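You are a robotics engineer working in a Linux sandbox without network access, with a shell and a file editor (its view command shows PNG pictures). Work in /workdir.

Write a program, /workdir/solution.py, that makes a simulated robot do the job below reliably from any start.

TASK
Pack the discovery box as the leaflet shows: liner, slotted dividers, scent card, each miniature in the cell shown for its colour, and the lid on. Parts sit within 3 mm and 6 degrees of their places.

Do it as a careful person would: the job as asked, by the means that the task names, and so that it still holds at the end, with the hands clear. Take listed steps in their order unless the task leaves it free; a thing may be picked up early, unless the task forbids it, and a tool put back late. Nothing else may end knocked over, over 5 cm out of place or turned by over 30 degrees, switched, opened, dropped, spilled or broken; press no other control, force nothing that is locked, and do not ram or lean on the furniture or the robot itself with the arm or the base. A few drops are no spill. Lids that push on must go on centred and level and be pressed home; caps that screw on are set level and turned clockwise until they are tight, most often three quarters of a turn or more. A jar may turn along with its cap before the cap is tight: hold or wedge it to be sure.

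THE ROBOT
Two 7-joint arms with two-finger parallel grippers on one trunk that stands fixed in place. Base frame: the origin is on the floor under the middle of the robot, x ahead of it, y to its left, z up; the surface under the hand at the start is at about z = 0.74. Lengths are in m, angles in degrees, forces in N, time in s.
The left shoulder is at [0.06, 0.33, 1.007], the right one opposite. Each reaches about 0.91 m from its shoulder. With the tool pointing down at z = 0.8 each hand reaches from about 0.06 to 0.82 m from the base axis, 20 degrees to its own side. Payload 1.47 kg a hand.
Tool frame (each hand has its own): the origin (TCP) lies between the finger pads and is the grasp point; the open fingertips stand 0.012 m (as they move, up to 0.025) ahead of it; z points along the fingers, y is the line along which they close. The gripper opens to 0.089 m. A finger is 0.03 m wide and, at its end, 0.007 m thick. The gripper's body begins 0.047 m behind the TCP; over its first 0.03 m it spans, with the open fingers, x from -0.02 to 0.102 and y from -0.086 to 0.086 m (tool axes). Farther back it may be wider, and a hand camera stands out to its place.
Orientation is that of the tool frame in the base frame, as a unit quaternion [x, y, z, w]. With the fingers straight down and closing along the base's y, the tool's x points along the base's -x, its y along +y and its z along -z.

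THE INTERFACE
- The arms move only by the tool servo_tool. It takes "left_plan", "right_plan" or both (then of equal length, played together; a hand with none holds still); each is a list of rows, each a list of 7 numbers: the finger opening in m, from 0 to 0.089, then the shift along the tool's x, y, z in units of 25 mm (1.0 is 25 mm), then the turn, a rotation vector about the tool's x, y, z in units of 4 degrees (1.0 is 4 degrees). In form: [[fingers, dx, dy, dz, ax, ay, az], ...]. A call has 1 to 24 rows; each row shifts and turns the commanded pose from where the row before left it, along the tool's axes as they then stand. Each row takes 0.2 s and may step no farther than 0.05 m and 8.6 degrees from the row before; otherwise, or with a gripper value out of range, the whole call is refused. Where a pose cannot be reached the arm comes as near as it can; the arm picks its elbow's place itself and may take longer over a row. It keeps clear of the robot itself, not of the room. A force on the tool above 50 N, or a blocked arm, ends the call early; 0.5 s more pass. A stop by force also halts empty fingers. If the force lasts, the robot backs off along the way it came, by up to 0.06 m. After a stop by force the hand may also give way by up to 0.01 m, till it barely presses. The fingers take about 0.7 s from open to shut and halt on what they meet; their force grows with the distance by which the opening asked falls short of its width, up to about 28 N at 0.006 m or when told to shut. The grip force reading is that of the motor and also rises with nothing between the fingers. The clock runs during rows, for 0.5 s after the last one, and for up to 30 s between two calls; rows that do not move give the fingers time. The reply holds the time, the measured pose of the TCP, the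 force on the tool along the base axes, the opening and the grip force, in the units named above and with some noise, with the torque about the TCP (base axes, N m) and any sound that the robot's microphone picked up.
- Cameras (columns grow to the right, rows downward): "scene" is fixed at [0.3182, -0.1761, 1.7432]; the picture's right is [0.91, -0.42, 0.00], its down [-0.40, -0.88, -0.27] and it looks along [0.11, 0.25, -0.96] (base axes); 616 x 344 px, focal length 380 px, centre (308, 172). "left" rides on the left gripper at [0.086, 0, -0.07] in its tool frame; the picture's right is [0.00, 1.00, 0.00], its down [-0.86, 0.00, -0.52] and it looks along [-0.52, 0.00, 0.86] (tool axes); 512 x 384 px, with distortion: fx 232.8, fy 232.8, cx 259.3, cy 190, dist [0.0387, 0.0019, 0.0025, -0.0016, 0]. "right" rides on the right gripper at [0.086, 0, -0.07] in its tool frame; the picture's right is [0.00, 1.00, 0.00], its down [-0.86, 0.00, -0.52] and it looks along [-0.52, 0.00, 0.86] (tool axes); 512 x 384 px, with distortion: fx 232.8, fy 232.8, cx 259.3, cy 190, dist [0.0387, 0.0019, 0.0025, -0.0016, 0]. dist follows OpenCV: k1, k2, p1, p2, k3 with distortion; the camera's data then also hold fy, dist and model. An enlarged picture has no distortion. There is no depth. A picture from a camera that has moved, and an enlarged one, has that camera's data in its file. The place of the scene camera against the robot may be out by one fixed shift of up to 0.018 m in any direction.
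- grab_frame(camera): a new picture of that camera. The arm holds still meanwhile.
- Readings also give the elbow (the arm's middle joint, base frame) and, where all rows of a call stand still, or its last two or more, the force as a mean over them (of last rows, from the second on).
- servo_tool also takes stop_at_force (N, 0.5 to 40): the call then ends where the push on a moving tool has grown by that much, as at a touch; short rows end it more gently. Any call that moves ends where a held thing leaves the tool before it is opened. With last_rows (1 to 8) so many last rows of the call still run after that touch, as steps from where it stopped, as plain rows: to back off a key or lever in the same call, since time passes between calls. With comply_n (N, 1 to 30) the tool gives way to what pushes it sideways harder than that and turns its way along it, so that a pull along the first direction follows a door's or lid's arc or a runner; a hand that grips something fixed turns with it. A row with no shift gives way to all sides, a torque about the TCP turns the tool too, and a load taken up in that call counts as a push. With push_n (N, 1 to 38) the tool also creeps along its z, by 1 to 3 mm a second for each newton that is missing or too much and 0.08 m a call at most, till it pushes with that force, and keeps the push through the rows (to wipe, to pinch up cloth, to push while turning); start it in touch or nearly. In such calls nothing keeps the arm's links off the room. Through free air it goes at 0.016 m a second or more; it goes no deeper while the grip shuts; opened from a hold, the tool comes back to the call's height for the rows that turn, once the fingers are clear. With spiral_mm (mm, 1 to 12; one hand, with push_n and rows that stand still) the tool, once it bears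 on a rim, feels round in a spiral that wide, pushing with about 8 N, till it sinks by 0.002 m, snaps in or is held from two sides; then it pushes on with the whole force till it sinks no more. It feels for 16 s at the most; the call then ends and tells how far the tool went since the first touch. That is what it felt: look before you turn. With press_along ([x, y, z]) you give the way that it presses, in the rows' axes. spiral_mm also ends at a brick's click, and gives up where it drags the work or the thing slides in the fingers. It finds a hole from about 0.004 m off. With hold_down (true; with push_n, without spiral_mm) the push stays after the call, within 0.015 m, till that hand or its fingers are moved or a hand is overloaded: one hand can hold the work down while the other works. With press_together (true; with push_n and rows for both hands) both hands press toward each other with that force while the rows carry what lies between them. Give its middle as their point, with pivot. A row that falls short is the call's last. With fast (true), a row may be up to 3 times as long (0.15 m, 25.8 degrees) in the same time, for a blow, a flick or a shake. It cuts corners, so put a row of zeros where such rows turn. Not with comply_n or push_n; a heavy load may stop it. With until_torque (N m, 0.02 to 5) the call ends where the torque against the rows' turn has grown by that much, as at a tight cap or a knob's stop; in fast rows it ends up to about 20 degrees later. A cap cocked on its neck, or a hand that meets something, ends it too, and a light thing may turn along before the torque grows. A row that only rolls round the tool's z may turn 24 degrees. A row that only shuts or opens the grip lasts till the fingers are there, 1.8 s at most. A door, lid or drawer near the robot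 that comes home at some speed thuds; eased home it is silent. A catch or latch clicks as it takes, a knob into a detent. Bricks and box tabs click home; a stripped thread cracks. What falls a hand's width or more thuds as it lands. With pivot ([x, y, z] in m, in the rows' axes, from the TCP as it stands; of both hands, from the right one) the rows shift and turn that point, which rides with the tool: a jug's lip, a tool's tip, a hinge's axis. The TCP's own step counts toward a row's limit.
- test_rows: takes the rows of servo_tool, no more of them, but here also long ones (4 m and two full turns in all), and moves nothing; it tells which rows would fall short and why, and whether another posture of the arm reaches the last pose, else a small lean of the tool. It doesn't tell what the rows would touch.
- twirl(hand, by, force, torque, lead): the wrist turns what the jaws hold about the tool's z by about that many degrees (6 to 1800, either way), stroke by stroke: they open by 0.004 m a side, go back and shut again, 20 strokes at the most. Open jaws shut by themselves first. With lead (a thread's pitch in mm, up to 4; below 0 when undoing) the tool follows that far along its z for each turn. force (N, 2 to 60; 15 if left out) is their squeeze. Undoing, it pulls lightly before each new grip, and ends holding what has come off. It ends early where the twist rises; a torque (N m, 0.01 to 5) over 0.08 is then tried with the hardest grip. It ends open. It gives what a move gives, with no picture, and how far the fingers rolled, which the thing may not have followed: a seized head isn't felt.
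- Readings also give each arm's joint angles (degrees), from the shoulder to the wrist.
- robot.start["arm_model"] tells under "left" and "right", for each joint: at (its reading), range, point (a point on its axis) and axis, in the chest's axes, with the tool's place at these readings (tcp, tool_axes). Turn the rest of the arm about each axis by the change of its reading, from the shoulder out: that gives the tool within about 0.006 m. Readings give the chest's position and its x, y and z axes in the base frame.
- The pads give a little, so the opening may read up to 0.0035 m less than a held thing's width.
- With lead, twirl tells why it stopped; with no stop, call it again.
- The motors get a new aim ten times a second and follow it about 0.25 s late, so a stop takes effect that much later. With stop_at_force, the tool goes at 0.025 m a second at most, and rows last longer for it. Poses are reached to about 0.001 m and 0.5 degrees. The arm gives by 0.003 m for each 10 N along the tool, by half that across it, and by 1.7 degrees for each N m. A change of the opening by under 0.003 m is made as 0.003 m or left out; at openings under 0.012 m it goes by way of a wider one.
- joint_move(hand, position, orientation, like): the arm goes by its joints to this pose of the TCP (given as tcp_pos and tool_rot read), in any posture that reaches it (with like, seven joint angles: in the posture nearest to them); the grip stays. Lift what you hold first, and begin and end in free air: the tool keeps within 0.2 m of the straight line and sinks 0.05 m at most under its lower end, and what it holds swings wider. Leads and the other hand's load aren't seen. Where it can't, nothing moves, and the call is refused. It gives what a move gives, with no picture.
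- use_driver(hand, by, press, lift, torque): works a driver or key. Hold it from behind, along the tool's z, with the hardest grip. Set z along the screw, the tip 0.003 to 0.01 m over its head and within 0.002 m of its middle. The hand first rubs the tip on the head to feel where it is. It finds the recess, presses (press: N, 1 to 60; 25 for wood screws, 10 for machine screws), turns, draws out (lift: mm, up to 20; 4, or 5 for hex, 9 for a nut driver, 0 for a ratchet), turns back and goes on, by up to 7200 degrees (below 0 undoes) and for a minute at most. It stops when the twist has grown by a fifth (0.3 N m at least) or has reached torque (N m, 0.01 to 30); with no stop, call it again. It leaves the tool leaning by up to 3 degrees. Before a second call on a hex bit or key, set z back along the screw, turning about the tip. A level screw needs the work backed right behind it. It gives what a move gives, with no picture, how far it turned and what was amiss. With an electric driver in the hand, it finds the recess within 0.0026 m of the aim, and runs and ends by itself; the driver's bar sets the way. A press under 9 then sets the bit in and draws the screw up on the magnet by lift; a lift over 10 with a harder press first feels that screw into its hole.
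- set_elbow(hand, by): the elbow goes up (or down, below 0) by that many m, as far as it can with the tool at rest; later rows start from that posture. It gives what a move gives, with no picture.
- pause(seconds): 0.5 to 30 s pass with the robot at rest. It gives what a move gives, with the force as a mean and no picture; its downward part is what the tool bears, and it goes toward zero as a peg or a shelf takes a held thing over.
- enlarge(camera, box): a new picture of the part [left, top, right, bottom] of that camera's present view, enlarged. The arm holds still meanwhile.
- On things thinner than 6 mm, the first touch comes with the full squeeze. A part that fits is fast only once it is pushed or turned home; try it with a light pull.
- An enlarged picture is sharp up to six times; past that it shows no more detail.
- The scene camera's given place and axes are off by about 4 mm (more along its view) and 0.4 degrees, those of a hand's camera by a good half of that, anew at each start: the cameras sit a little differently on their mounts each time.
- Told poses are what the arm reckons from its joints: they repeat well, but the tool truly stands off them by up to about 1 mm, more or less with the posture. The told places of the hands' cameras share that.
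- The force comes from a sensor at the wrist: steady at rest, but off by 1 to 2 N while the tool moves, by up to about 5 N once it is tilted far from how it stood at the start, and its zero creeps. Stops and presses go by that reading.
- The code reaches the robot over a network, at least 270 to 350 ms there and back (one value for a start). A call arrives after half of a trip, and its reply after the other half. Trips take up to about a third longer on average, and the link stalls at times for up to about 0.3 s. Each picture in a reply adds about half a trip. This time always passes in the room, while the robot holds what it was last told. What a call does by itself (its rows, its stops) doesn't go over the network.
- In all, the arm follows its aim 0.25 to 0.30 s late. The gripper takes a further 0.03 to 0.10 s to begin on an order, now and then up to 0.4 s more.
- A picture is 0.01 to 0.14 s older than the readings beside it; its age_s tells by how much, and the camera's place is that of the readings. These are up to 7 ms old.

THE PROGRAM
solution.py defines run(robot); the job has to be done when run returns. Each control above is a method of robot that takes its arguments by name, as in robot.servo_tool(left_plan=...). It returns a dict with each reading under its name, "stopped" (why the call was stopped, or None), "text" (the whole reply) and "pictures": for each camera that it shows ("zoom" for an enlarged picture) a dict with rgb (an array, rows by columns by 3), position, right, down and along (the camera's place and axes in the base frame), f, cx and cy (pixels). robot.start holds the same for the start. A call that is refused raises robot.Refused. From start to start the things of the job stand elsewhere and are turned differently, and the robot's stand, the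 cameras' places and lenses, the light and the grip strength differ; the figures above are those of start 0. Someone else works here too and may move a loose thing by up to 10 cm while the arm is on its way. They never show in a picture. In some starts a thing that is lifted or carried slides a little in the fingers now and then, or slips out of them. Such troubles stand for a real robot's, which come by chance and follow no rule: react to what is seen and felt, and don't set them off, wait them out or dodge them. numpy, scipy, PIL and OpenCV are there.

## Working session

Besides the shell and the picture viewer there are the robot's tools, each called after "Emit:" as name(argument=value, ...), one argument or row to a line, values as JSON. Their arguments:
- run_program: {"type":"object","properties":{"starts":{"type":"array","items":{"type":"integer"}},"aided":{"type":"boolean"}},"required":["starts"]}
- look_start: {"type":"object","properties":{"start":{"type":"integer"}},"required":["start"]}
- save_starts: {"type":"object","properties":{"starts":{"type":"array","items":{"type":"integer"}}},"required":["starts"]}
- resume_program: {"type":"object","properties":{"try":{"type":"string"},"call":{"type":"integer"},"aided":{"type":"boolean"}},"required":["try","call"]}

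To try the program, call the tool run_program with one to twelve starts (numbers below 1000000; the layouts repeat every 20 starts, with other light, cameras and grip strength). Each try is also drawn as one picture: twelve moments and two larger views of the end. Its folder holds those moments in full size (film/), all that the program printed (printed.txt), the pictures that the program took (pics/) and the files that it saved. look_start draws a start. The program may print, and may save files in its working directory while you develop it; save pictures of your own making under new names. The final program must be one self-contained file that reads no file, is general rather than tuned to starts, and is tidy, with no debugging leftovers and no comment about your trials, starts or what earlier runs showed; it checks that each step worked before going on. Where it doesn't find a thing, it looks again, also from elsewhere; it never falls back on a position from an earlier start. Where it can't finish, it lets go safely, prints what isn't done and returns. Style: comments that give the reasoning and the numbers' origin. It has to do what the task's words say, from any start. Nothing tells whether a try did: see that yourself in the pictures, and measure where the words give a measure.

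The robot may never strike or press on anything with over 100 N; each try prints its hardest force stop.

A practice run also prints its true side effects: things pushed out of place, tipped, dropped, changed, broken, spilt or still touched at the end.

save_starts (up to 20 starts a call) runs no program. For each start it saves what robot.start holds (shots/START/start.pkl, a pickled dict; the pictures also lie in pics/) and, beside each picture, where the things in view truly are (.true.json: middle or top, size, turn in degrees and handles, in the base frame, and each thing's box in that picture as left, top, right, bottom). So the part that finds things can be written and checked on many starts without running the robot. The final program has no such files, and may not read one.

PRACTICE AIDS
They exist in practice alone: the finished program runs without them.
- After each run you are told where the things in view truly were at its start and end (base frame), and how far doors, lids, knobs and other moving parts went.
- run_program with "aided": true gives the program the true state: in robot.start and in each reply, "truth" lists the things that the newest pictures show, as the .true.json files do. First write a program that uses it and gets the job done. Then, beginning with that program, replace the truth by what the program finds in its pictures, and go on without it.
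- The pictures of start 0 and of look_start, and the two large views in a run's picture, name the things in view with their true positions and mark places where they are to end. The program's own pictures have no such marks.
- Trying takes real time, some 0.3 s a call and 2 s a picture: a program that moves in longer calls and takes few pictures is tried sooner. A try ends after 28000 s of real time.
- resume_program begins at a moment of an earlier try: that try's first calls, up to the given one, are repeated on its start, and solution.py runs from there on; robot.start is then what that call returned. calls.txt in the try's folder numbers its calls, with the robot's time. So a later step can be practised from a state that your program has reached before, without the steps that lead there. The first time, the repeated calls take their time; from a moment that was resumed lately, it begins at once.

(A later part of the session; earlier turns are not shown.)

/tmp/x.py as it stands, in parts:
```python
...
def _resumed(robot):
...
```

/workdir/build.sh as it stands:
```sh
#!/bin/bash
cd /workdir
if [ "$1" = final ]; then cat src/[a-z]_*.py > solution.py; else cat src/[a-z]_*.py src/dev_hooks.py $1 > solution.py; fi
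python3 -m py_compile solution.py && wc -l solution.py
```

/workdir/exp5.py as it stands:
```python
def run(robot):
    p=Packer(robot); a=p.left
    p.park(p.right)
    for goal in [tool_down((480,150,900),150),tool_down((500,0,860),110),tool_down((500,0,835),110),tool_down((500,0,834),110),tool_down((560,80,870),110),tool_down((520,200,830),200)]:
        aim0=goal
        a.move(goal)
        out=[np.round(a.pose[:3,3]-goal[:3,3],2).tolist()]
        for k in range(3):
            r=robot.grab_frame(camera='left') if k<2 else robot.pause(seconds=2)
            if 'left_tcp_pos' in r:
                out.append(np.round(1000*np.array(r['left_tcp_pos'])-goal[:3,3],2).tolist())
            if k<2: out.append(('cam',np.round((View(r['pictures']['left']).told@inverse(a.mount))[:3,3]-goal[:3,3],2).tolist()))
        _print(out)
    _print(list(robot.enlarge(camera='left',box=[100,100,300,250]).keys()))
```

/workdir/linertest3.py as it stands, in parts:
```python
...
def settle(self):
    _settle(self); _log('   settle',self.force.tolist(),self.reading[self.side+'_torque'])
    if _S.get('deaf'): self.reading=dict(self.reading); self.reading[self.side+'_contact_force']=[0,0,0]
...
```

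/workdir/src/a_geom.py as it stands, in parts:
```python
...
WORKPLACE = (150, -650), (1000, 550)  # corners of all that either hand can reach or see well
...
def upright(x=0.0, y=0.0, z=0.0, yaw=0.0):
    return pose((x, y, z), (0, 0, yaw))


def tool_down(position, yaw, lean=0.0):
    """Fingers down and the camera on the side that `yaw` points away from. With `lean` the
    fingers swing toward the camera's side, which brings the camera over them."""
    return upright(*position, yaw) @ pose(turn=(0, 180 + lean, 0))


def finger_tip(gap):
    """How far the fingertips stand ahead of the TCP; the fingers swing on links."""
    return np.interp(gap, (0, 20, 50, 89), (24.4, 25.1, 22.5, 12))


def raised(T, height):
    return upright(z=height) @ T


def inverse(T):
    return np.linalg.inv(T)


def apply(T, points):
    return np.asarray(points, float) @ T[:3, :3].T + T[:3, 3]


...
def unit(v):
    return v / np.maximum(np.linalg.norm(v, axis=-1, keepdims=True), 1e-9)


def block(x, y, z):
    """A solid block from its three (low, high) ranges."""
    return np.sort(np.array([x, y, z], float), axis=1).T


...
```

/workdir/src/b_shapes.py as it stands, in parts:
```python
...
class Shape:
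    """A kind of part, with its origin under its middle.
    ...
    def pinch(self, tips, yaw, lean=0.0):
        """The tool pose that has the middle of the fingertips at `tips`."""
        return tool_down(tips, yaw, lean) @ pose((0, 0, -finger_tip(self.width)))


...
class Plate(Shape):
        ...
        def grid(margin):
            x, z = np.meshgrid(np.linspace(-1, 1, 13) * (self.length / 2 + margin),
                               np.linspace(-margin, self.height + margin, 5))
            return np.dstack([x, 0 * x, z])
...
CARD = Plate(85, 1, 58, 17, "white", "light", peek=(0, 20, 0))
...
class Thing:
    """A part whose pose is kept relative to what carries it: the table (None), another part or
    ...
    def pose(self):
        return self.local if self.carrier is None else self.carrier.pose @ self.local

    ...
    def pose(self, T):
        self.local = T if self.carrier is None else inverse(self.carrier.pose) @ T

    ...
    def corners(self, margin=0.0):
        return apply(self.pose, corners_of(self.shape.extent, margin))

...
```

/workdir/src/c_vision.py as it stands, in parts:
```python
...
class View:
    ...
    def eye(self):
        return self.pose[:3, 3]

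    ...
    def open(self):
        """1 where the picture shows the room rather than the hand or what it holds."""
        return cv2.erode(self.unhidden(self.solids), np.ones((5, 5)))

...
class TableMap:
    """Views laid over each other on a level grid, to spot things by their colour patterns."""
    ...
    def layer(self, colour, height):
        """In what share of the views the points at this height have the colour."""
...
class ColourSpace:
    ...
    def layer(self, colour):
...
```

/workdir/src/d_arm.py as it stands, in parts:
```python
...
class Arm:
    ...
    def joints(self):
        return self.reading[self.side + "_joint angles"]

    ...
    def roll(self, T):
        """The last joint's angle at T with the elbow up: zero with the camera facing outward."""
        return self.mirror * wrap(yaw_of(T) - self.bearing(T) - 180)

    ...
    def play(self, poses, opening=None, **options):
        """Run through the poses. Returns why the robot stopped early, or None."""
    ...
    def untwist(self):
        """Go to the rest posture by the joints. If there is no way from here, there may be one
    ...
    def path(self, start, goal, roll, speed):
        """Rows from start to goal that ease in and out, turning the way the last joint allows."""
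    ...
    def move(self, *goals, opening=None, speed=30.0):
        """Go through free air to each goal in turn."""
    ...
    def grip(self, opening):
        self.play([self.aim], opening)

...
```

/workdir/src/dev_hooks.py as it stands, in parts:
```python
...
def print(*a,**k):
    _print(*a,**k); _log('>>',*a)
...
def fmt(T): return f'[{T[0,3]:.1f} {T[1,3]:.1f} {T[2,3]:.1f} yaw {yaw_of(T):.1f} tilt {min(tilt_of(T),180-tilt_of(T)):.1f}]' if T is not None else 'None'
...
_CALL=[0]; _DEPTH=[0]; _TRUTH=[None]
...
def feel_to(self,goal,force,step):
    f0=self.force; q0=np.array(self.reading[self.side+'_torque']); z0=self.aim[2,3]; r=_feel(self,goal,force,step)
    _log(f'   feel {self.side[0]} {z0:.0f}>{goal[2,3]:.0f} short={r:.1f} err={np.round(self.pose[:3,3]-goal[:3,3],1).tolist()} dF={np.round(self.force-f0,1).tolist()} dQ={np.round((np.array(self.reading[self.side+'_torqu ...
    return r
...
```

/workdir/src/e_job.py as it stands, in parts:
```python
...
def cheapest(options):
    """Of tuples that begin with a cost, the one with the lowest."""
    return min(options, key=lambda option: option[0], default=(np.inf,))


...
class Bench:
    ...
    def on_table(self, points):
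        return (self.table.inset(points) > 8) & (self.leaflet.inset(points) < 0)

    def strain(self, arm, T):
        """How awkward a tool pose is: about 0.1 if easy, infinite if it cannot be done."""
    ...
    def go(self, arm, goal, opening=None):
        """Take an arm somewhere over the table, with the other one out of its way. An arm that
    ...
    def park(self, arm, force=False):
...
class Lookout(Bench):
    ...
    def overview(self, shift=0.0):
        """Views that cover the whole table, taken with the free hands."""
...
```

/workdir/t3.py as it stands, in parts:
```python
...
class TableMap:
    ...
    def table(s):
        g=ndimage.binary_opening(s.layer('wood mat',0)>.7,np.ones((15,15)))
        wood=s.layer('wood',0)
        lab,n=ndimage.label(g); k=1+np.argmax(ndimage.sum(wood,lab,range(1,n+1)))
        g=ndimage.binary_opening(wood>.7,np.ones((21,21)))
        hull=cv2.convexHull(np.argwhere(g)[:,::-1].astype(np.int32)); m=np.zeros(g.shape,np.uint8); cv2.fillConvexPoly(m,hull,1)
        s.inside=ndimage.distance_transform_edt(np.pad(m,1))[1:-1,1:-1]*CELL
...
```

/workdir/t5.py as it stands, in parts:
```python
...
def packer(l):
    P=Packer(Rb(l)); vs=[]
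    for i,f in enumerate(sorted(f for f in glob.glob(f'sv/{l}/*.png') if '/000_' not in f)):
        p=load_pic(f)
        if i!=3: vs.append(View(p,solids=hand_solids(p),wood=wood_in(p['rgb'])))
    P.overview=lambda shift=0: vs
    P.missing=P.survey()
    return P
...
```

View /tmp/a.png

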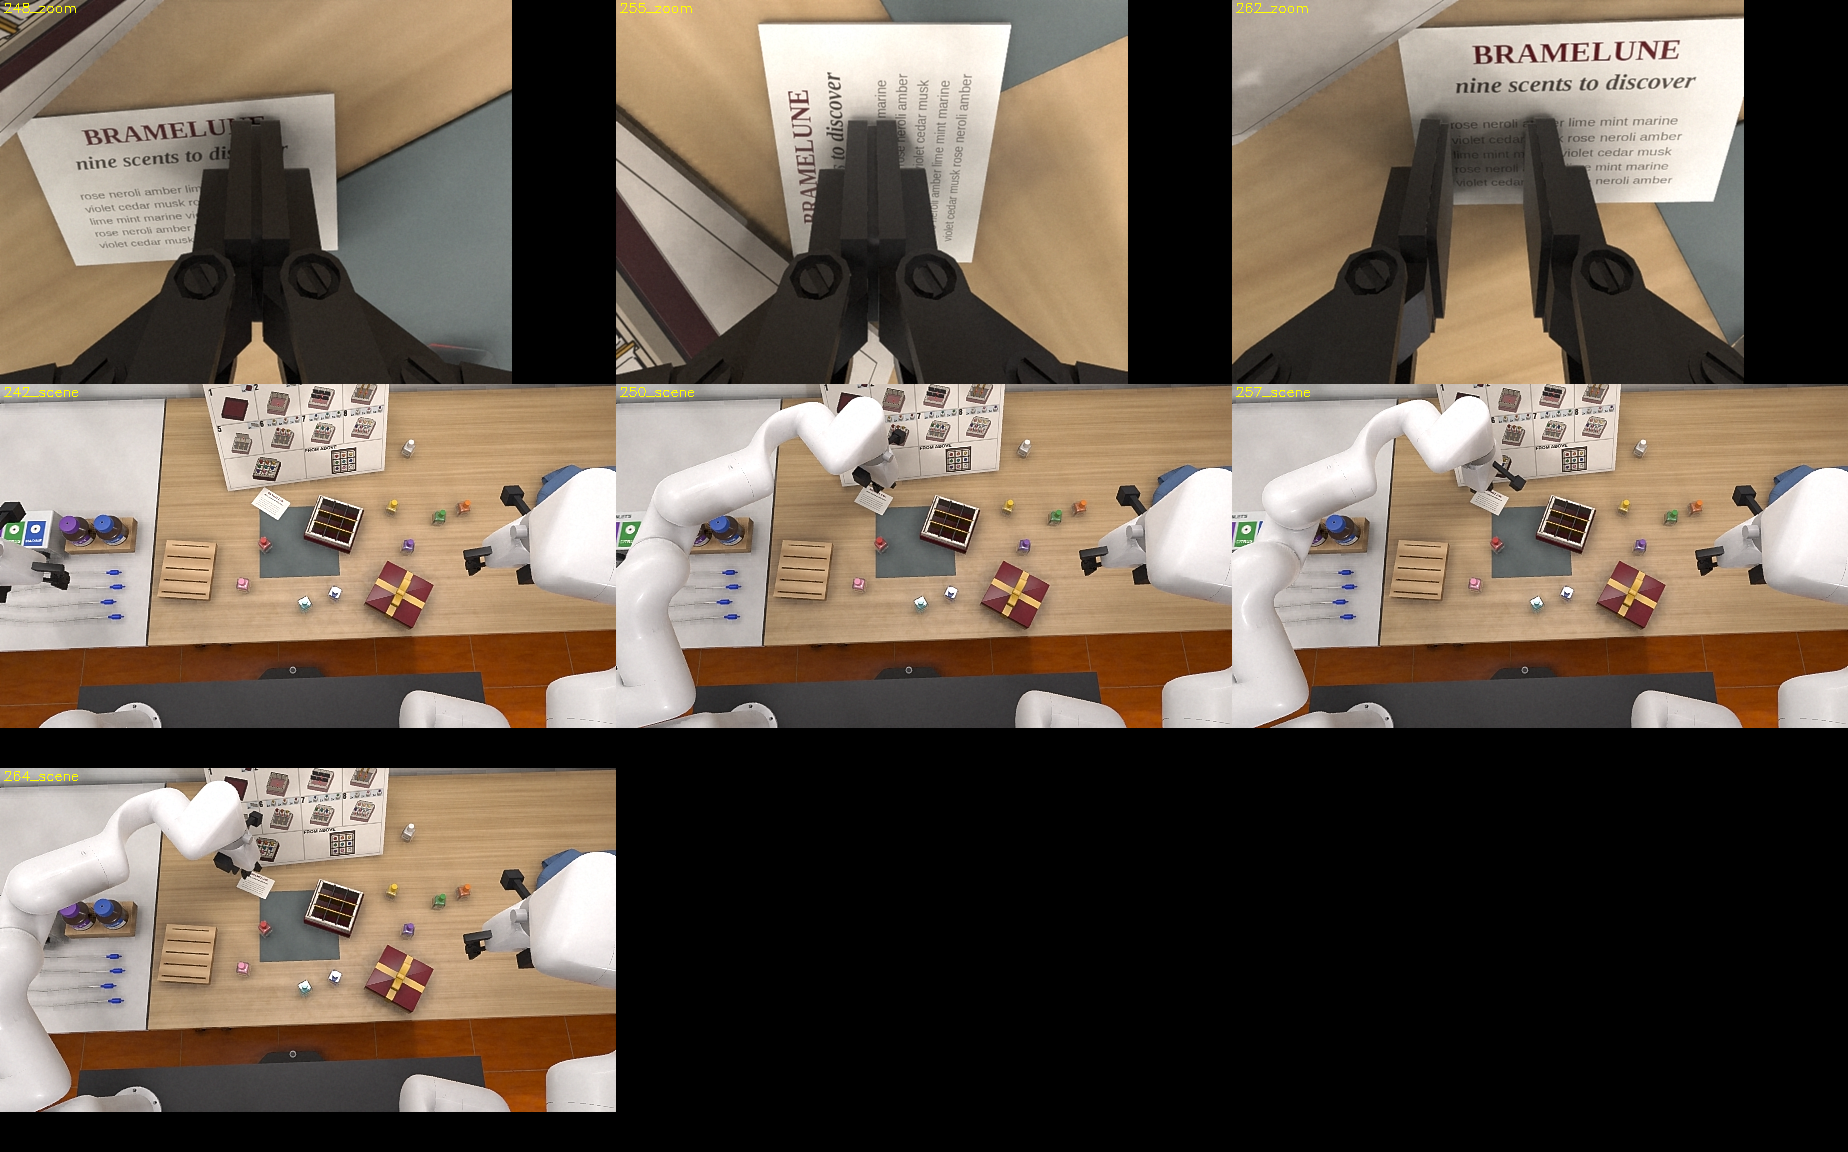

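```bash
cd /workdir && cat >> exp0.py <<'EOF'
def _card(a):
    r=a.robot.grab_frame(camera='scene')
    t=[t for t in r['truth'] if t['name']=='scent card']
    if not t: print('   card not seen'); return None
    t=t[0]
    print('   card',t['centre'],t['yaw'],t['tilt'],'c',_CALL[0])
    return upright(*(1000*np.array(t['centre'])),t['yaw'])
EOF
cat > exp1.py <<'EOF'
def run(robot):
    P,spy=_resumed(robot); a=P.left
    T=tool_down((489,218.5,811.1),84.6+0)
    a.move(raised(T,60),raised(T,25),opening=10); a.feel_to(T,4,2.5); a.grip(0); a.move(raised(T,40))
    U=tool_down((555,130,740+41+25+4),90)@pose(turn=(-15,0,0))
    a.move(raised(U,40),U); a.grip(40); a.move(raised(U,100))
    a.move(a.rest); a.untwist()
    C=_card(a)
    def stroke(T,shift,depth,gap,speed=6,n=None):
        a.move(raised(a.aim,max(0,840-a.aim[2,3])),raised(T,70),raised(T,12),opening=gap); a.settle(); f0=a.force
        s=a.feel_to(raised(T,-6),2,0.7); z=a.pose[2,3]
        start=raised(a.aim,-depth); a.play([start]*3); f1=a.force-f0
        poses,_=a.path(a.aim,pose(shift)@a.aim,a.joints[6],speed)
        st=a.play(poses,**({'push_n':n} if n else {})); a.aim=a.pose; print('stroke',depth,n,gap,st,fmt(T),'touch %.1f'%z,f1,fmt(a.pose),a.force-f0)
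        a.robot.enlarge(camera='left',box=[130,150,390,345])
        a.move(raised(a.aim,70)); a.move(a.rest)
        return _card(a)
    def easy(T): return min((T,T@upright(yaw=180)),key=lambda U:abs(a.roll(U)))
    T=easy(C@tool_down((0,0,0),-90)); T[2,3]=741+finger_tip(20)
    C=stroke(T,(0,30,0),1,20)
    s=1 if C[1,0]>0 else -1
    T=easy(C@tool_down((s*(42.5+12),0,0),-90)); T[2,3]=740+finger_tip(0)
    C=stroke(T,apply(C,(-s*35,0,0))-C[:3,3],1,0)
    s=1 if C[0,1]>0 else -1
    T=easy(C@tool_down((0,s*(29+20),0),-90)); T[2,3]=740+finger_tip(40)
    C=stroke(T,apply(C,(0,-s*25,0))-C[:3,3],1,40)
EOF
cat exp0.py exp1.py > /tmp/x.py; ./build.sh /tmp/x.py
```

```text
2330 solution.py
```

Emit:
resume_program(
  try="031_start715",
  call=174,
  aided=true,
)

```text
start 715: the program crashed; ended at 510 s after 4 calls; force stops 0; side effects: none; picture: runs/035_start715/film.png
truly, at the start (base frame, m): discovery box middle [0.534, -0.142, 0.757], turned 158.0 degrees; grooved liner middle [0.692, 0.238, 0.76], turned 95.0 degrees; black divider middle [0.369, 0.231, 0.77], turned -96.0 degrees; yellow divider middle [0.429, 0.225, 0.77], turned -96.0 degrees; black divider middle [0.399, 0.228, 0.77], turned -96.0 degrees; yellow divider middle [0.459, 0.221, 0.77], turned -96.0 degrees; scent card middle [0.488, 0.218, 0.773], turned -96.0 degrees; red miniature middle [0.485, 0.035, 0.77], turned 132.0 degrees; orange miniature middle [0.567, -0.474, 0.768], turned 99.0 degrees; yellow miniature middle [0.574, -0.292, 0.768], turned 63.0 degrees; green miniature middle [0.543, -0.409, 0.768], turned 82.0 degrees; teal miniature middle [0.332, -0.06, 0.768], turned 117.0 degrees; blue miniature middle [0.356, -0.134, 0.768], turned -27.0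 degrees; purple miniature middle [0.468, -0.321, 0.768], turned 76.0 degrees; pink miniature middle [0.385, 0.087, 0.768], turned 169.0 degrees; white miniature middle [0.744, -0.352, 0.768], turned 144.0 degrees
truly, at the end (base frame, m): discovery box middle [0.535, -0.141, 0.757], turned 158.0 degrees; grooved liner middle [0.535, -0.141, 0.766], turned -21.0 degrees; black divider middle [0.54, -0.128, 0.764], turned -21.0 degrees; yellow divider middle [0.549, -0.149, 0.764], turned -111.0 degrees; black divider middle [0.528, -0.159, 0.764], turned -21.0 degrees; yellow divider middle [0.518, -0.138, 0.764], turned -111.0 degrees; scent card middle [0.489, 0.219, 0.773], turned -96.0 degrees; red miniature middle [0.485, 0.035, 0.77], turned 132.0 degrees; orange miniature middle [0.567, -0.474, 0.768], turned 99.0 degrees; yellow miniature middle [0.574, -0.292, 0.768], turned 63.0 degrees; green miniature middle [0.543, -0.409, 0.768], turned 82.0 degrees; teal miniature middle [0.332, -0.06, 0.768], turned 117.0 degrees; blue miniature middle [0.356, -0.134, 0.768], turned -27.0 degrees; purple miniature middle [0.468, -0.321, 0.768], turned 76.0 degrees; pink miniature middle [0.385, 0.087, 0.768], turned 169.0 degrees; white miniature middle [0.744, -0.352, 0.768], turned 144.0 degrees
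Traceback (most recent call last):
  File "solution.py", line 2308, in run
    a.move(raised(T,60),raised(T,25),opening=10); a.feel_to(T,4,2.5); a.grip(0); a.move(raised(T,40))
                                                                                 ~~~~~~^^^^^^^^^^^^^^
  File "solution.py", line 1274, in move
    raise Short(f"the {self.side} hand did not arrive ({stopped or f'{off:.0f} mm short'})")
<run_path>.Short: the left hand did not arrive (stopped in row 3 (left hand): the held thing left the tool; the commanded pose is now the measured one)
```

```bash
cd /workdir && python3 - <<'EOF'
s=open('exp1.py').read()
s=s.replace("""    a.move(raised(T,60),raised(T,25),opening=10); a.feel_to(T,4,2.5); a.grip(0); a.move(raised(T,40))
""","""    for k in range(3):
        a.move(raised(T,60),raised(T,25),opening=10); a.feel_to(T,4,2.5); a.grip(0)
        try: a.move(raised(T,40)); break
        except Short: pass
""")
open('exp1.py','w').write(s)
EOF
cat exp0.py exp1.py > /tmp/x.py; ./build.sh /tmp/x.py
```

```text
2333 solution.py
```

Emit:
resume_program(
  try="031_start715",
  call=174,
  aided=true,
)

```text
start 715: the program ran to its end; ended at 590 s after 37 calls; force stops 0; side effects: none; picture: runs/036_start715/film.png
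truly, at the start (base frame, m): discovery box middle [0.534, -0.142, 0.757], turned 158.0 degrees; grooved liner middle [0.692, 0.238, 0.76], turned 95.0 degrees; black divider middle [0.369, 0.231, 0.77], turned -96.0 degrees; yellow divider middle [0.429, 0.225, 0.77], turned -96.0 degrees; black divider middle [0.399, 0.228, 0.77], turned -96.0 degrees; yellow divider middle [0.459, 0.221, 0.77], turned -96.0 degrees; scent card middle [0.488, 0.218, 0.773], turned -96.0 degrees; red miniature middle [0.485, 0.035, 0.77], turned 132.0 degrees; orange miniature middle [0.567, -0.474, 0.768], turned 99.0 degrees; yellow miniature middle [0.574, -0.292, 0.768], turned 63.0 degrees; green miniature middle [0.543, -0.409, 0.768], turned 82.0 degrees; teal miniature middle [0.332, -0.06, 0.768], turned 117.0 degrees; blue miniature middle [0.356, -0.134, 0.768], turned -27.0 degrees; purple miniature middle [0.468, -0.321, 0.768], turned 76.0 degrees; pink miniature middle [0.385, 0.087, 0.768], turned 169.0 degrees; white miniature middle [0.744, -0.352, 0.768], turned 144.0 degrees
truly, at the end (base frame, m): discovery box middle [0.535, -0.141, 0.757], turned 158.0 degrees; grooved liner middle [0.535, -0.141, 0.766], turned -21.0 degrees; black divider middle [0.54, -0.128, 0.764], turned -21.0 degrees; yellow divider middle [0.549, -0.149, 0.764], turned -111.0 degrees; black divider middle [0.528, -0.159, 0.764], turned -21.0 degrees; yellow divider middle [0.518, -0.138, 0.764], turned -111.0 degrees; scent card middle [0.569, 0.117, 0.741], turned -89.0 degrees; red miniature middle [0.485, 0.035, 0.77], turned 132.0 degrees; orange miniature middle [0.567, -0.474, 0.768], turned 99.0 degrees; yellow miniature middle [0.574, -0.292, 0.768], turned 63.0 degrees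; green miniature middle [0.543, -0.409, 0.768], turned 82.0 degrees; teal miniature middle [0.332, -0.06, 0.768], turned 117.0 degrees; blue miniature middle [0.356, -0.134, 0.768], turned -27.0 degrees; purple miniature middle [0.468, -0.321, 0.768], turned 76.0 degrees; pink miniature middle [0.385, 0.087, 0.768], turned 169.0 degrees; white miniature middle [0.744, -0.352, 0.768], turned 144.0 degrees
   card [0.568, 0.131, 0.741] -90.0 90 c 10
stroke 1 None 20 None [568.0 131.0 766.1 yaw -180.0 tilt 0.0] touch 766.7 [0.  0.  2.5] [566.7 159.5 766.7 yaw -179.9 tilt 0.4] [-0.1 -1.1  3.2]
   card [0.569, 0.147, 0.741] -89.0 90 c 19
stroke 1 None 0 None [568.0 201.5 764.4 yaw -179.0 tilt 0.0] touch 764.5 [-0.5  0.3  2.5] [568.9 166.5 764.6 yaw -178.9 tilt 0.3] [0.1 2.2 3. ]
   card [0.569, 0.117, 0.741] -89.0 90 c 28
stroke 1 None 40 None [618.0 117.9 763.4 yaw -179.0 tilt 0.0] touch 774.9 [ 1.1 -0.2 -0.6] [592.7 116.7 774.4 yaw -179.0 tilt 0.1] [ 1.   0.  -0.7]
   card [0.569, 0.117, 0.741] -89.0 90 c 37
```

```bash
cd /workdir && grep -h -B1 "STOP.*left the tool" runs/0[12]*/log.txt runs/031*/log.txt | grep -v "^--" | cut -c1-75 | paste - - | awk '{print $1,$2,"|",$0}' | sed 's/j=\[.*STOP/STOP/' | cut -c1-110 | sort | head -50; echo; grep -h -A6 "DROP scent card" runs/*/log.txt | grep "DROP\|TRUE\|loose" | cut -c1-200 | head -30; head -14 runs/036_start715/calls.txt; tail -3 runs/036_start715/calls.txt
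```

```text
feel l |    feel l 835>808 short=0.0 err=[0.4, 0.2, -0.3] dF=[-0.7, -0.2, -0.3] gap=	   STOP c308 stopped in r
feel l |    feel l 836>808 short=0.0 err=[0.1, -0.3, 0.0] dF=[-0.1, 0.0, 0.3] gap=24	   STOP c268 stopped in r
feel r |    feel r 835>808 short=0.0 err=[0.5, -0.9, -0.9] dF=[-0.1, 0.2, 0.2] dQ=[-	   STOP c493 stopped in r
feel r |    feel r 835>809 short=0.0 err=[0.7, -0.3, -0.1] dF=[-0.2, 0.1, -0.2] gap=	   STOP c217 stopped in r
line_up left | line_up left  c136 STOP c137 stopped in row 14 (left hand): the held thing left the tool; t
line_up left | line_up left  c138 STOP c139 stopped in row 5 (left hand): the held thing left the tool; th
line_up left | line_up left  c141 STOP c142 stopped in row 4 (left hand): the held thing left the tool; th
line_up left | line_up left  c158 STOP c159 stopped in row 24 (left hand): the held thing left the tool; t
line_up left | line_up left  c178 STOP c179 stopped in row 15 (left hand): the held thing left the tool; t
line_up left | line_up left  c206 STOP c207 stopped in row 5 (left hand): the held thing left the tool; th
line_up left | line_up left  c206 STOP c207 stopped in row 8 (left hand): the held thing left the tool; th
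line_up left | line_up left  c213 STOP c214 stopped in row 7 (left hand): the held thing left the tool; th
line_up left | line_up left  c276 STOP c277 stopped in row 6 (left hand): the held thing left the tool; th
line_up left | line_up left  c379 STOP c380 stopped in row 7 (left hand): the held thing left the tool; th
line_up left | line_up left  c62 STOP c63 stopped in row 9 (left hand): the held thing left the tool; the
line_up left | line_up left  c89 STOP c90 stopped in row 13 (left hand): the held thing left the tool; th
line_up right | line_up right  c218 STOP c219 stopped in row 7 (right hand): the held thing left the tool; t
line_up right | line_up right  c255 STOP c256 stopped in row 6 (right hand): the held thing left the tool; t
line_up right | line_up right  c279 STOP c280 stopped in row 6 (right hand): the held thing left the tool; t
line_up right | line_up right  c314 STOP c315 stopped in row 6 (right hand): the held thing left the tool; t
line_up right | line_up right  c393 STOP c394 stopped in row 6 (right hand): the held thing left the tool; t
set_down right | set_down right  c281 STOP c282 stopped in row 5 (right hand): the held thing left the tool; t
set_down right | set_down right  c330 STOP c331 stopped in row 5 (right hand): the held thing left the tool; t
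set_down right | set_down right  c561 STOP c562 stopped in row 6 (right hand): the held thing left the tool; t

DROP scent card at [580.9 71.8 903.8 yaw 179.5 tilt 0.3] k=21/22
TRUE [{'name': 'scent card', 'centre': [0.581, 0.072, 0.775], 'size': [0.085, 0.001, 0.058], 'yaw': 179.0, 'tilt': 1, 'foot_top_z': [0.746, 0.804]}]
DROP scent card at [544.3 10.2 905.2 yaw 111.8 tilt 1.6] k=11/14
TRUE [{'name': 'scent card', 'centre': [0.542, 0.017, 0.776], 'size': [0.085, 0.001, 0.058], 'yaw': -68.0, 'tilt': 4, 'foot_top_z': [0.746, 0.805]}]
DROP scent card at [521.1 64.4 924.6 yaw 135.4 tilt 0.6] k=8/21
   loose040 Plate m=0.99 n=164 [469.4 84.0 763.9 yaw -56.3 tilt 89.6] d=[0.0, -0.0, 0.0, 0.0, 0.0, -0.0] merit 1.11 mid [495.  97. 764.] slots 0.00
   loose041 Plate m=0.89 n=141 [469.4 84.3 762.8 yaw 128.6 tilt 88.8] d=[0.0, -0.0, 0.0, 0.0, 0.0, -0.0] merit 1.02 mid [495.  97. 763.] slots 0.00
   TRUE [([0.495, 0.096, 0.763], -64.0, 90)]
DROP scent card at [536.3 30.9 926.0 yaw 152.2 tilt 0.2] k=14/21
   loose050 Plate m=1.00 n=152 [524.0 86.3 743.1 yaw 156.0 tilt 57.1] d=[-0.0, 0.0, -0.0, 0.0, 0.0, -0.0] merit 1.09 mid [514.  64. 759.] slots 0.00
   loose051 Plate m=1.00 n=153 [524.0 86.2 743.2 yaw -24.2 tilt 57.4] d=[0.0, 0.0, -0.0, -0.0, 0.0, 0.0] merit 1.08 mid [514.  64. 759.] slots 0.00
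   TRUE [([0.513, 0.064, 0.758], -25.0, 57)]
DROP scent card at [500.4 73.2 914.7 yaw -120.8 tilt 0.4] k=8/12
   loose052 Plate m=0.89 n=137 [499.0 125.1 743.1 yaw -120.6 tilt 16.1] d=[0.0, 0.0, 0.0, 0.0, 0.0, -0.0] merit 0.73 mid [506. 122. 771.] slots 0.00
   loose053 Plate m=0.89 n=158 [498.6 125.0 742.5 yaw -120.7 tilt 16.7] d=[0.0, 0.0, 0.0, -0.0, -0.0, -0.0] merit 0.78 mid [506. 122. 770.] slots 0.00
DROP scent card at [410.5 148.2 915.2 yaw 128.8 tilt 1.0] k=9/13
   loose135 Plate m=0.94 n=164 [426.6 183.2 743.5 yaw 128.0 tilt 22.9] d=[-0.0, 0.0, 0.0, -0.0, 0.0, 0.0] merit 0.93 mid [418. 176. 770.] slots 0.00
   TRUE [([0.418, 0.176, 0.769], -52.0, 22)]
1 5.6 s servo_tool
2 9.0 s servo_tool
3 14.8 s servo_tool
4 18.2 s servo_tool
5 20.8 s servo_tool
6 21.1 s grab_frame
7 24.7 s servo_tool
8 25.0 s grab_frame
9 28.8 s servo_tool
10 29.1 s grab_frame
11 34.0 s servo_tool
12 36.6 s servo_tool
13 36.9 s grab_frame
14 40.4 s servo_tool
209 585.3 s servo_tool
210 589.5 s servo_tool
211 589.9 s grab_frame
```

```bash
cd /workdir && cat > tb.py <<'EOF'
from t5 import *
out=[]
for l in range(20):
    P=packer(l); chart=TableMap(P.overview(),*WORKPLACE)
    mat=ndimage.binary_opening((chart.layer('mat',0)>0.7)&P.on_table(chart.points),np.ones((9,9)))
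    lab,n=ndimage.label(mat); sz=np.bincount(lab.ravel())[1:]
    r=cv2.minAreaRect(chart.points[mat][:,:2].astype(np.float32))
    r2=cv2.minAreaRect(chart.points[lab==sz.argmax()+1][:,:2].astype(np.float32))
    print(l,sorted(sz)[::-1][:4],np.round([*r[0],*r[1],r[2]]),np.round([*r2[0],*r2[1],r2[2]]),flush=True)
    im=np.dstack([chart.layer('mat',0),chart.layer('wood',0)*.6,mat])*255; im=im.astype(np.uint8)
    for t in P.things:
        if t.known and t.carrier is None:
            c=(t.corners()[[0,2,6,4],:2]-WORKPLACE[0])/2; cv2.polylines(im,[c.astype(np.int32)],True,(255,255,255),1)
    im=im.transpose(1,0,2)[::-1,::-1][80:,30:520].copy(); cv2.putText(im,str(l),(5,20),0,.7,(0,255,255),2); out.append(im)
grid(out,5,'/tmp/a.png',0.7)
EOF
python3 tb.py
```

```text
0 [np.int64(6014)] [552.  52. 192. 184.  90.] [552.  52. 192. 184.  90.]
1 [np.int64(4952)] [451.  51. 194. 182.  90.] [451.  51. 194. 182.  90.]
2 [np.int64(4149)] [602.  50. 196. 184.  90.] [602.  50. 196. 184.  90.]
3 [np.int64(3145), np.int64(457), np.int64(190)] [601. -50. 186. 192.   0.] [640. -51. 193. 108.  89.]
4 [np.int64(4049), np.int64(302)] [552.  -1. 186. 184.  90.] [552.  -1. 186. 184.  90.]
5 [np.int64(3487)] [552.  63. 170. 184.  90.] [552.  63. 170. 184.  90.]
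6 [np.int64(3040), np.int64(700)] [604. 103. 187. 197.   1.] [603. 104. 196. 186.  90.]
7 [np.int64(7115)] [548. 104. 192. 184.  90.] [548. 104. 192. 184.  90.]
8 [np.int64(5621)] [551. -49. 194. 186.  90.] [551. -49. 194. 186.  90.]
9 [np.int64(5906)] [600.  50. 196. 184.  90.] [600.  50. 196. 184.  90.]
10 [np.int64(5628), np.int64(81)] [601. -99. 194. 186.  90.] [601. -99. 194. 186.  90.]
11 [np.int64(5349)] [450. -99. 198. 184.  90.] [450. -99. 198. 184.  90.]
12 [np.int64(8973)] [551.  48. 196. 182.  90.] [551.  48. 196. 182.  90.]
13 [np.int64(3982), np.int64(117)] [501.   0. 196. 186.  90.] [501.   0. 196. 186.  90.]
14 [np.int64(4123), np.int64(99)] [549.   0. 188. 182.  90.] [549. -14. 160. 182.  90.]
15 [np.int64(6665)] [500. -47. 194. 184.  90.] [500. -47. 194. 184.  90.]
16 [np.int64(6473)] [605. -48. 195. 185.  89.] [605. -48. 195. 185.  89.]
17 [np.int64(6284)] [550.  50. 184. 192.   0.] [550.  50. 184. 192.   0.]
18 [np.int64(7802)] [498. -48. 196. 184.  90.] [498. -48. 196. 184.  90.]
19 [np.int64(7611)] [500.  98. 196. 184.  90.] [500.  98. 196. 184.  90.]
```

View /tmp/a.png

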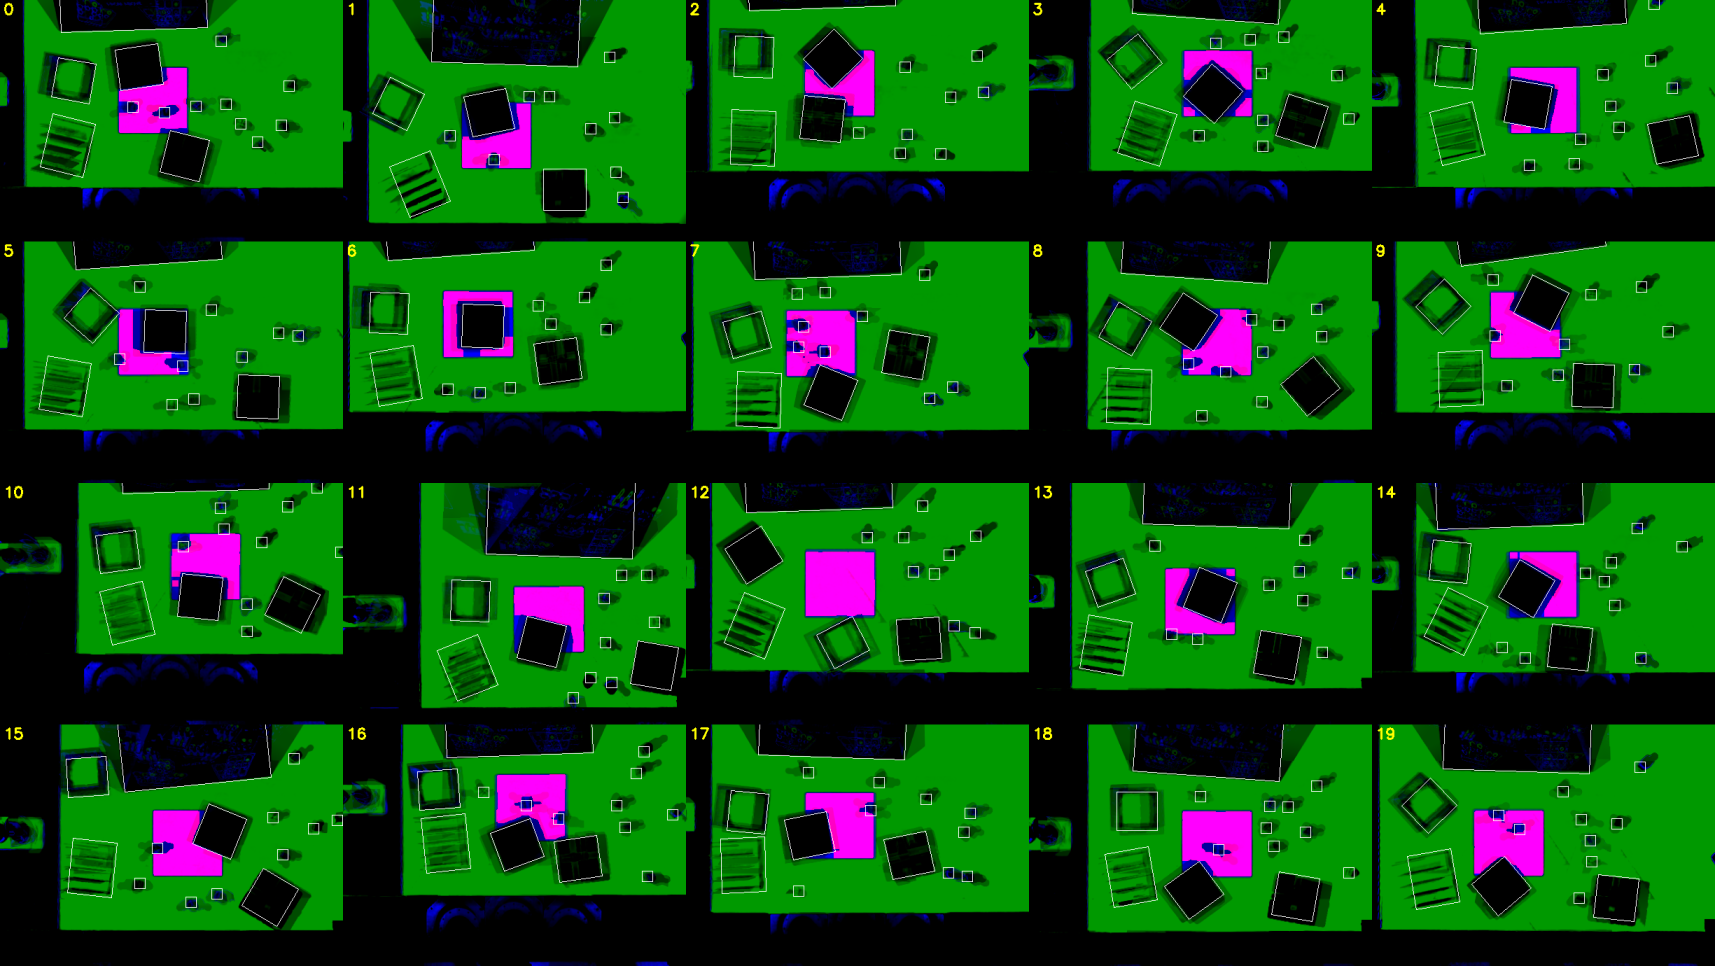

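```bash
cd /workdir && cat > exp1.py <<'EOF'
def scoop_poses(T,grip,SLANT=48,GAP=32):
    tool=T@grip
    edge=apply(tool,(0,0,finger_tip(1)-12)); axis=unit(np.cross(Z,tool[:3,2]))
    rise=SLANT+np.degrees(np.arcsin(tool[2,2]))
    under=pose(edge,rise*axis)@pose(-edge)@tool
    under=pose((GAP/2-3)*np.cross(under[:3,2],axis))@under
    across=2*((apply(T,CARD.extent.mean(0))-edge)@tool[:3,2])*tool[:3,2]
    return [under@pose((0,0,-25))]+[pose(across-apply(pose(turn=a*axis),across))@under for a in np.linspace(0,rise-5,8)]
def run(robot):
    P,spy=_resumed(robot); a=P.left
    T=tool_down((385,87,807.5),169)
    a.move(raised(T,100),raised(T,30),opening=25); a.move(T); a.grip(0); U=upright(-60,-270,0)@T; U[:2,3]=(420,-20); a.move(raised(T,90),raised(U,90),raised(U,10)); a.feel_to(raised(U,-5),3,1); a.grip(25); a.move(raised(U,100),a.rest); a.untwist()
    C=_card(a)
    def stroke(C,tool,motion,gap):
        C=C.copy(); C[2,3]=740
        k=min((0,180),key=lambda k:sum(P.strain(a,C@m@tool@upright(yaw=k)) for m in (np.eye(4),motion)))
        tool=tool@upright(yaw=k); T=C@tool
        P.go(a,raised(T,12),gap); a.settle(); f0=a.force
        s=a.feel_to(raised(T,-4),2,0.7); z=a.pose[2,3]-T[2,3]
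        a.play([raised(a.aim,-0.7)]*2); f1=a.force-f0
        E=raised(C@motion@tool,z-0.7)
        poses,_=a.path(a.aim,E,a.joints[6],5)
        st=a.play(poses,stop_at_force=5); print('stroke',gap,st,fmt(T),'touch %.1f'%z,f1,fmt(a.pose),a.force-f0)
        a.robot.enlarge(camera='left',box=[130,150,390,345])
        a.move(raised(a.aim,70)); P.park(a)
        return _card(a)
    P.table=Thing('table',Shape(),upright(600,-170,740)); P.table.shape.extent=block((-350,350),(-486,486),(0,0)); P.leaflet.pose=upright(668,-76,740,-86)
    def push(C,yaw,d):
        half=(42.5,29)[yaw%180//90]; R=upright(yaw=yaw)
        return stroke(C,R@tool_down((-half-11.5,0,finger_tip(0)),90),R@upright(d+4)@inverse(R),0)
    C=push(C,0,20)
    C=stroke(C,tool_down((0,0,finger_tip(66)),0),upright(yaw=-102),66)
    C=push(C,0,120)
    C=push(C,0,120)
    C=push(C,0,C[0,3]-261)
    T=C@pose(turn=(90,0,0))@pose((0,0,-29))
    opts=[]
    for arm in P.arms:
      for z,lean in ((12,180),(46,0)):
        for turn in (0,180):
            g=CARD.pinch((32,0,z),0,lean)@upright(yaw=turn); ps=scoop_poses(T,g)
            opts.append((P.strain(arm,ps[1]),arm,g,ps)); print(arm.side,lean,turn,opts[-1][0],fmt(ps[1]),ps[1][:3,2].round(2),ps[1][:3,0].round(2))
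    _,a,g,ps=cheapest(opts)
    P.go(a,raised(ps[0],60),32); a.move(ps[0]); print(a.feel_to(ps[1],3,2),a.joints); a.robot.grab_frame(camera=a.side); _card(a)
    a.move(*ps[2:],speed=5); a.robot.grab_frame(camera=a.side);_card(a)
    a.grip(0); print(a.gap); a.robot.grab_frame(camera=a.side);_card(a)
    a.move(raised(a.aim,60)); a.robot.grab_frame(camera=a.side);_card(a); print(apply(a.pose@inverse(g),(0,0,29)))
EOF
cat exp0.py exp1.py > /tmp/x.py; ./build.sh /tmp/x.py
```

```text
2351 solution.py
```

Emit:
resume_program(
  try="036_start715",
  call=184,
  aided=true,
)

```text
start 715: the program ran to its end; ended at 686 s after 70 calls; force stops 0; side effects: none; picture: runs/037_start715/film.png
truly, at the start (base frame, m): discovery box middle [0.534, -0.142, 0.757], turned 158.0 degrees; grooved liner middle [0.692, 0.238, 0.76], turned 95.0 degrees; black divider middle [0.369, 0.231, 0.77], turned -96.0 degrees; yellow divider middle [0.429, 0.225, 0.77], turned -96.0 degrees; black divider middle [0.399, 0.228, 0.77], turned -96.0 degrees; yellow divider middle [0.459, 0.221, 0.77], turned -96.0 degrees; scent card middle [0.488, 0.218, 0.773], turned -96.0 degrees; red miniature middle [0.485, 0.035, 0.77], turned 132.0 degrees; orange miniature middle [0.567, -0.474, 0.768], turned 99.0 degrees; yellow miniature middle [0.574, -0.292, 0.768], turned 63.0 degrees; green miniature middle [0.543, -0.409, 0.768], turned 82.0 degrees; teal miniature middle [0.332, -0.06, 0.768], turned 117.0 degrees; blue miniature middle [0.356, -0.134, 0.768], turned -27.0 degrees; purple miniature middle [0.468, -0.321, 0.768], turned 76.0 degrees; pink miniature middle [0.385, 0.087, 0.768], turned 169.0 degrees; white miniature middle [0.744, -0.352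, 0.768], turned 144.0 degrees
truly, at the end (base frame, m): discovery box middle [0.535, -0.141, 0.757], turned 158.0 degrees; grooved liner middle [0.535, -0.141, 0.766], turned -21.0 degrees; black divider middle [0.54, -0.128, 0.764], turned -21.0 degrees; yellow divider middle [0.549, -0.149, 0.764], turned -111.0 degrees; black divider middle [0.528, -0.159, 0.764], turned -21.0 degrees; yellow divider middle [0.518, -0.138, 0.764], turned -111.0 degrees; scent card middle [0.568, 0.129, 0.741], turned -90.0 degrees; red miniature middle [0.485, 0.035, 0.77], turned 132.0 degrees; orange miniature middle [0.567, -0.474, 0.768], turned 99.0 degrees; yellow miniature middle [0.574, -0.292, 0.768], turned 63.0 degrees; green miniature middle [0.543, -0.409, 0.768], turned 82.0 degrees; teal miniature middle [0.332, -0.06, 0.768], turned 117.0 degrees; blue miniature middle [0.356, -0.134, 0.768], turned -27.0 degrees; purple miniature middle [0.468, -0.321, 0.768], turned 76.0 degrees; pink miniature middle [0.419, -0.02, 0.77], turned 163.0 degrees; white miniature middle [0.744, -0.352, 0.768], turned 144.0 degrees
2] [568.4 183.9 764.7 yaw -179.8 tilt 0.2] [-0.3  0.   0.6]
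   card [0.568, 0.13, 0.741] -90.0 90 c 18
stroke 66 stopped in row 5 (left hand): the force on the tool changed by as much as was asked; the commanded pose now lies on the row's line, as far along as the tool got [568.0 130.0 758.2 yaw -90.0 tilt 0.0] touch 1.7 [-0.1  0.   2.4] [567.9 130.4 759.9 yaw -96.2 tilt 0.0] [-0.1 -0.4  1.1]
   card [0.568, 0.13, 0.741] -90.0 90 c 28
stroke 0 stopped in row 4 (left hand): the force on the tool changed by as much as was asked; the commanded pose now lies on the row's line, as far along as the tool got [568.0 184.0 764.4 yaw -180.0 tilt 0.0] touch 0.0 [-0.6  0.1  2.2] [567.9 182.5 764.5 yaw 180.0 tilt 0.2] [-0.3 -0.8  1.3]
   card [0.568, 0.13, 0.741] -90.0 90 c 37
stroke 0 stopped in row 5 (left hand): the force on the tool changed by as much as was asked; the commanded pose now lies on the row's line, as far along as the tool got [568.0 184.0 764.4 yaw -180.0 tilt 0.0] touch 0.1 [-0.5  0.4  2.4] [567.9 182.5 764.6 yaw -179.9 tilt 0.2] [-0.1 -0.2  0.5]
   card [0.568, 0.13, 0.741] -90.0 90 c 46
stroke 0 stopped in row 7 (left hand): the force on the tool changed by as much as was asked; the commanded pose now lies on the row's line, as far along as the tool got [568.0 184.0 764.4 yaw -180.0 tilt 0.0] touch 0.1 [-0.3  0.3  2.3] [568.5 179.6 764.4 yaw 180.0 tilt 0.2] [-0.3 -0.3  1. ]
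   card [0.568, 0.129, 0.741] -90.0 90 c 55
left 180 0 inf [595.7 97.0 758.9 yaw 90.0 tilt 42.0] [-0.67  0.   -0.74] [-0. -1.  0.]
left 180 180 inf [595.7 97.0 758.9 yaw -90.0 tilt 42.0] [-0.67  0.   -0.74] [-0.  1.  0.]
left 0 0 0.6774702946237824 [540.3 97.0 758.9 yaw -90.0 tilt 42.0] [ 0.67  0.   -0.74] [-0.  1. -0.]
left 0 180 0.10552704298313878 [540.3 97.0 758.9 yaw 90.0 tilt 42.0] [ 0.67  0.   -0.74] [ 0. -1.  0.]
right 180 0 inf [595.7 97.0 758.9 yaw 90.0 tilt 42.0] [-0.67  0.   -0.74] [-0. -1.  0.]
right 180 180 inf [595.7 97.0 758.9 yaw -90.0 tilt 42.0] [-0.67  0.   -0.74] [-0.  1.  0.]
right 0 0 0.3871251872610188 [540.3 97.0 758.9 yaw -90.0 tilt 42.0] [ 0.67  0.   -0.74] [-0.  1. -0.]
right 0 180 1.4196739863314112 [540.3 97.0 758.9 yaw 90.0 tilt 42.0] [ 0.67  0.   -0.74] [ 0. -1.  0.]
19.728040698322737 [-9.9, 27.4, 39.7, 131.6, -117.0, 34.3, 39.8]
   card [0.568, 0.129, 0.741] -90.0 90 c 61
   card [0.568, 0.129, 0.741] -90.0 90 c 64
0.0
   card [0.568, 0.129, 0.741] -90.0 90 c 67
   card [0.568, 0.129, 0.741] -90.0 90 c 70
[583.31558988 129.44272949 827.44791617]
```

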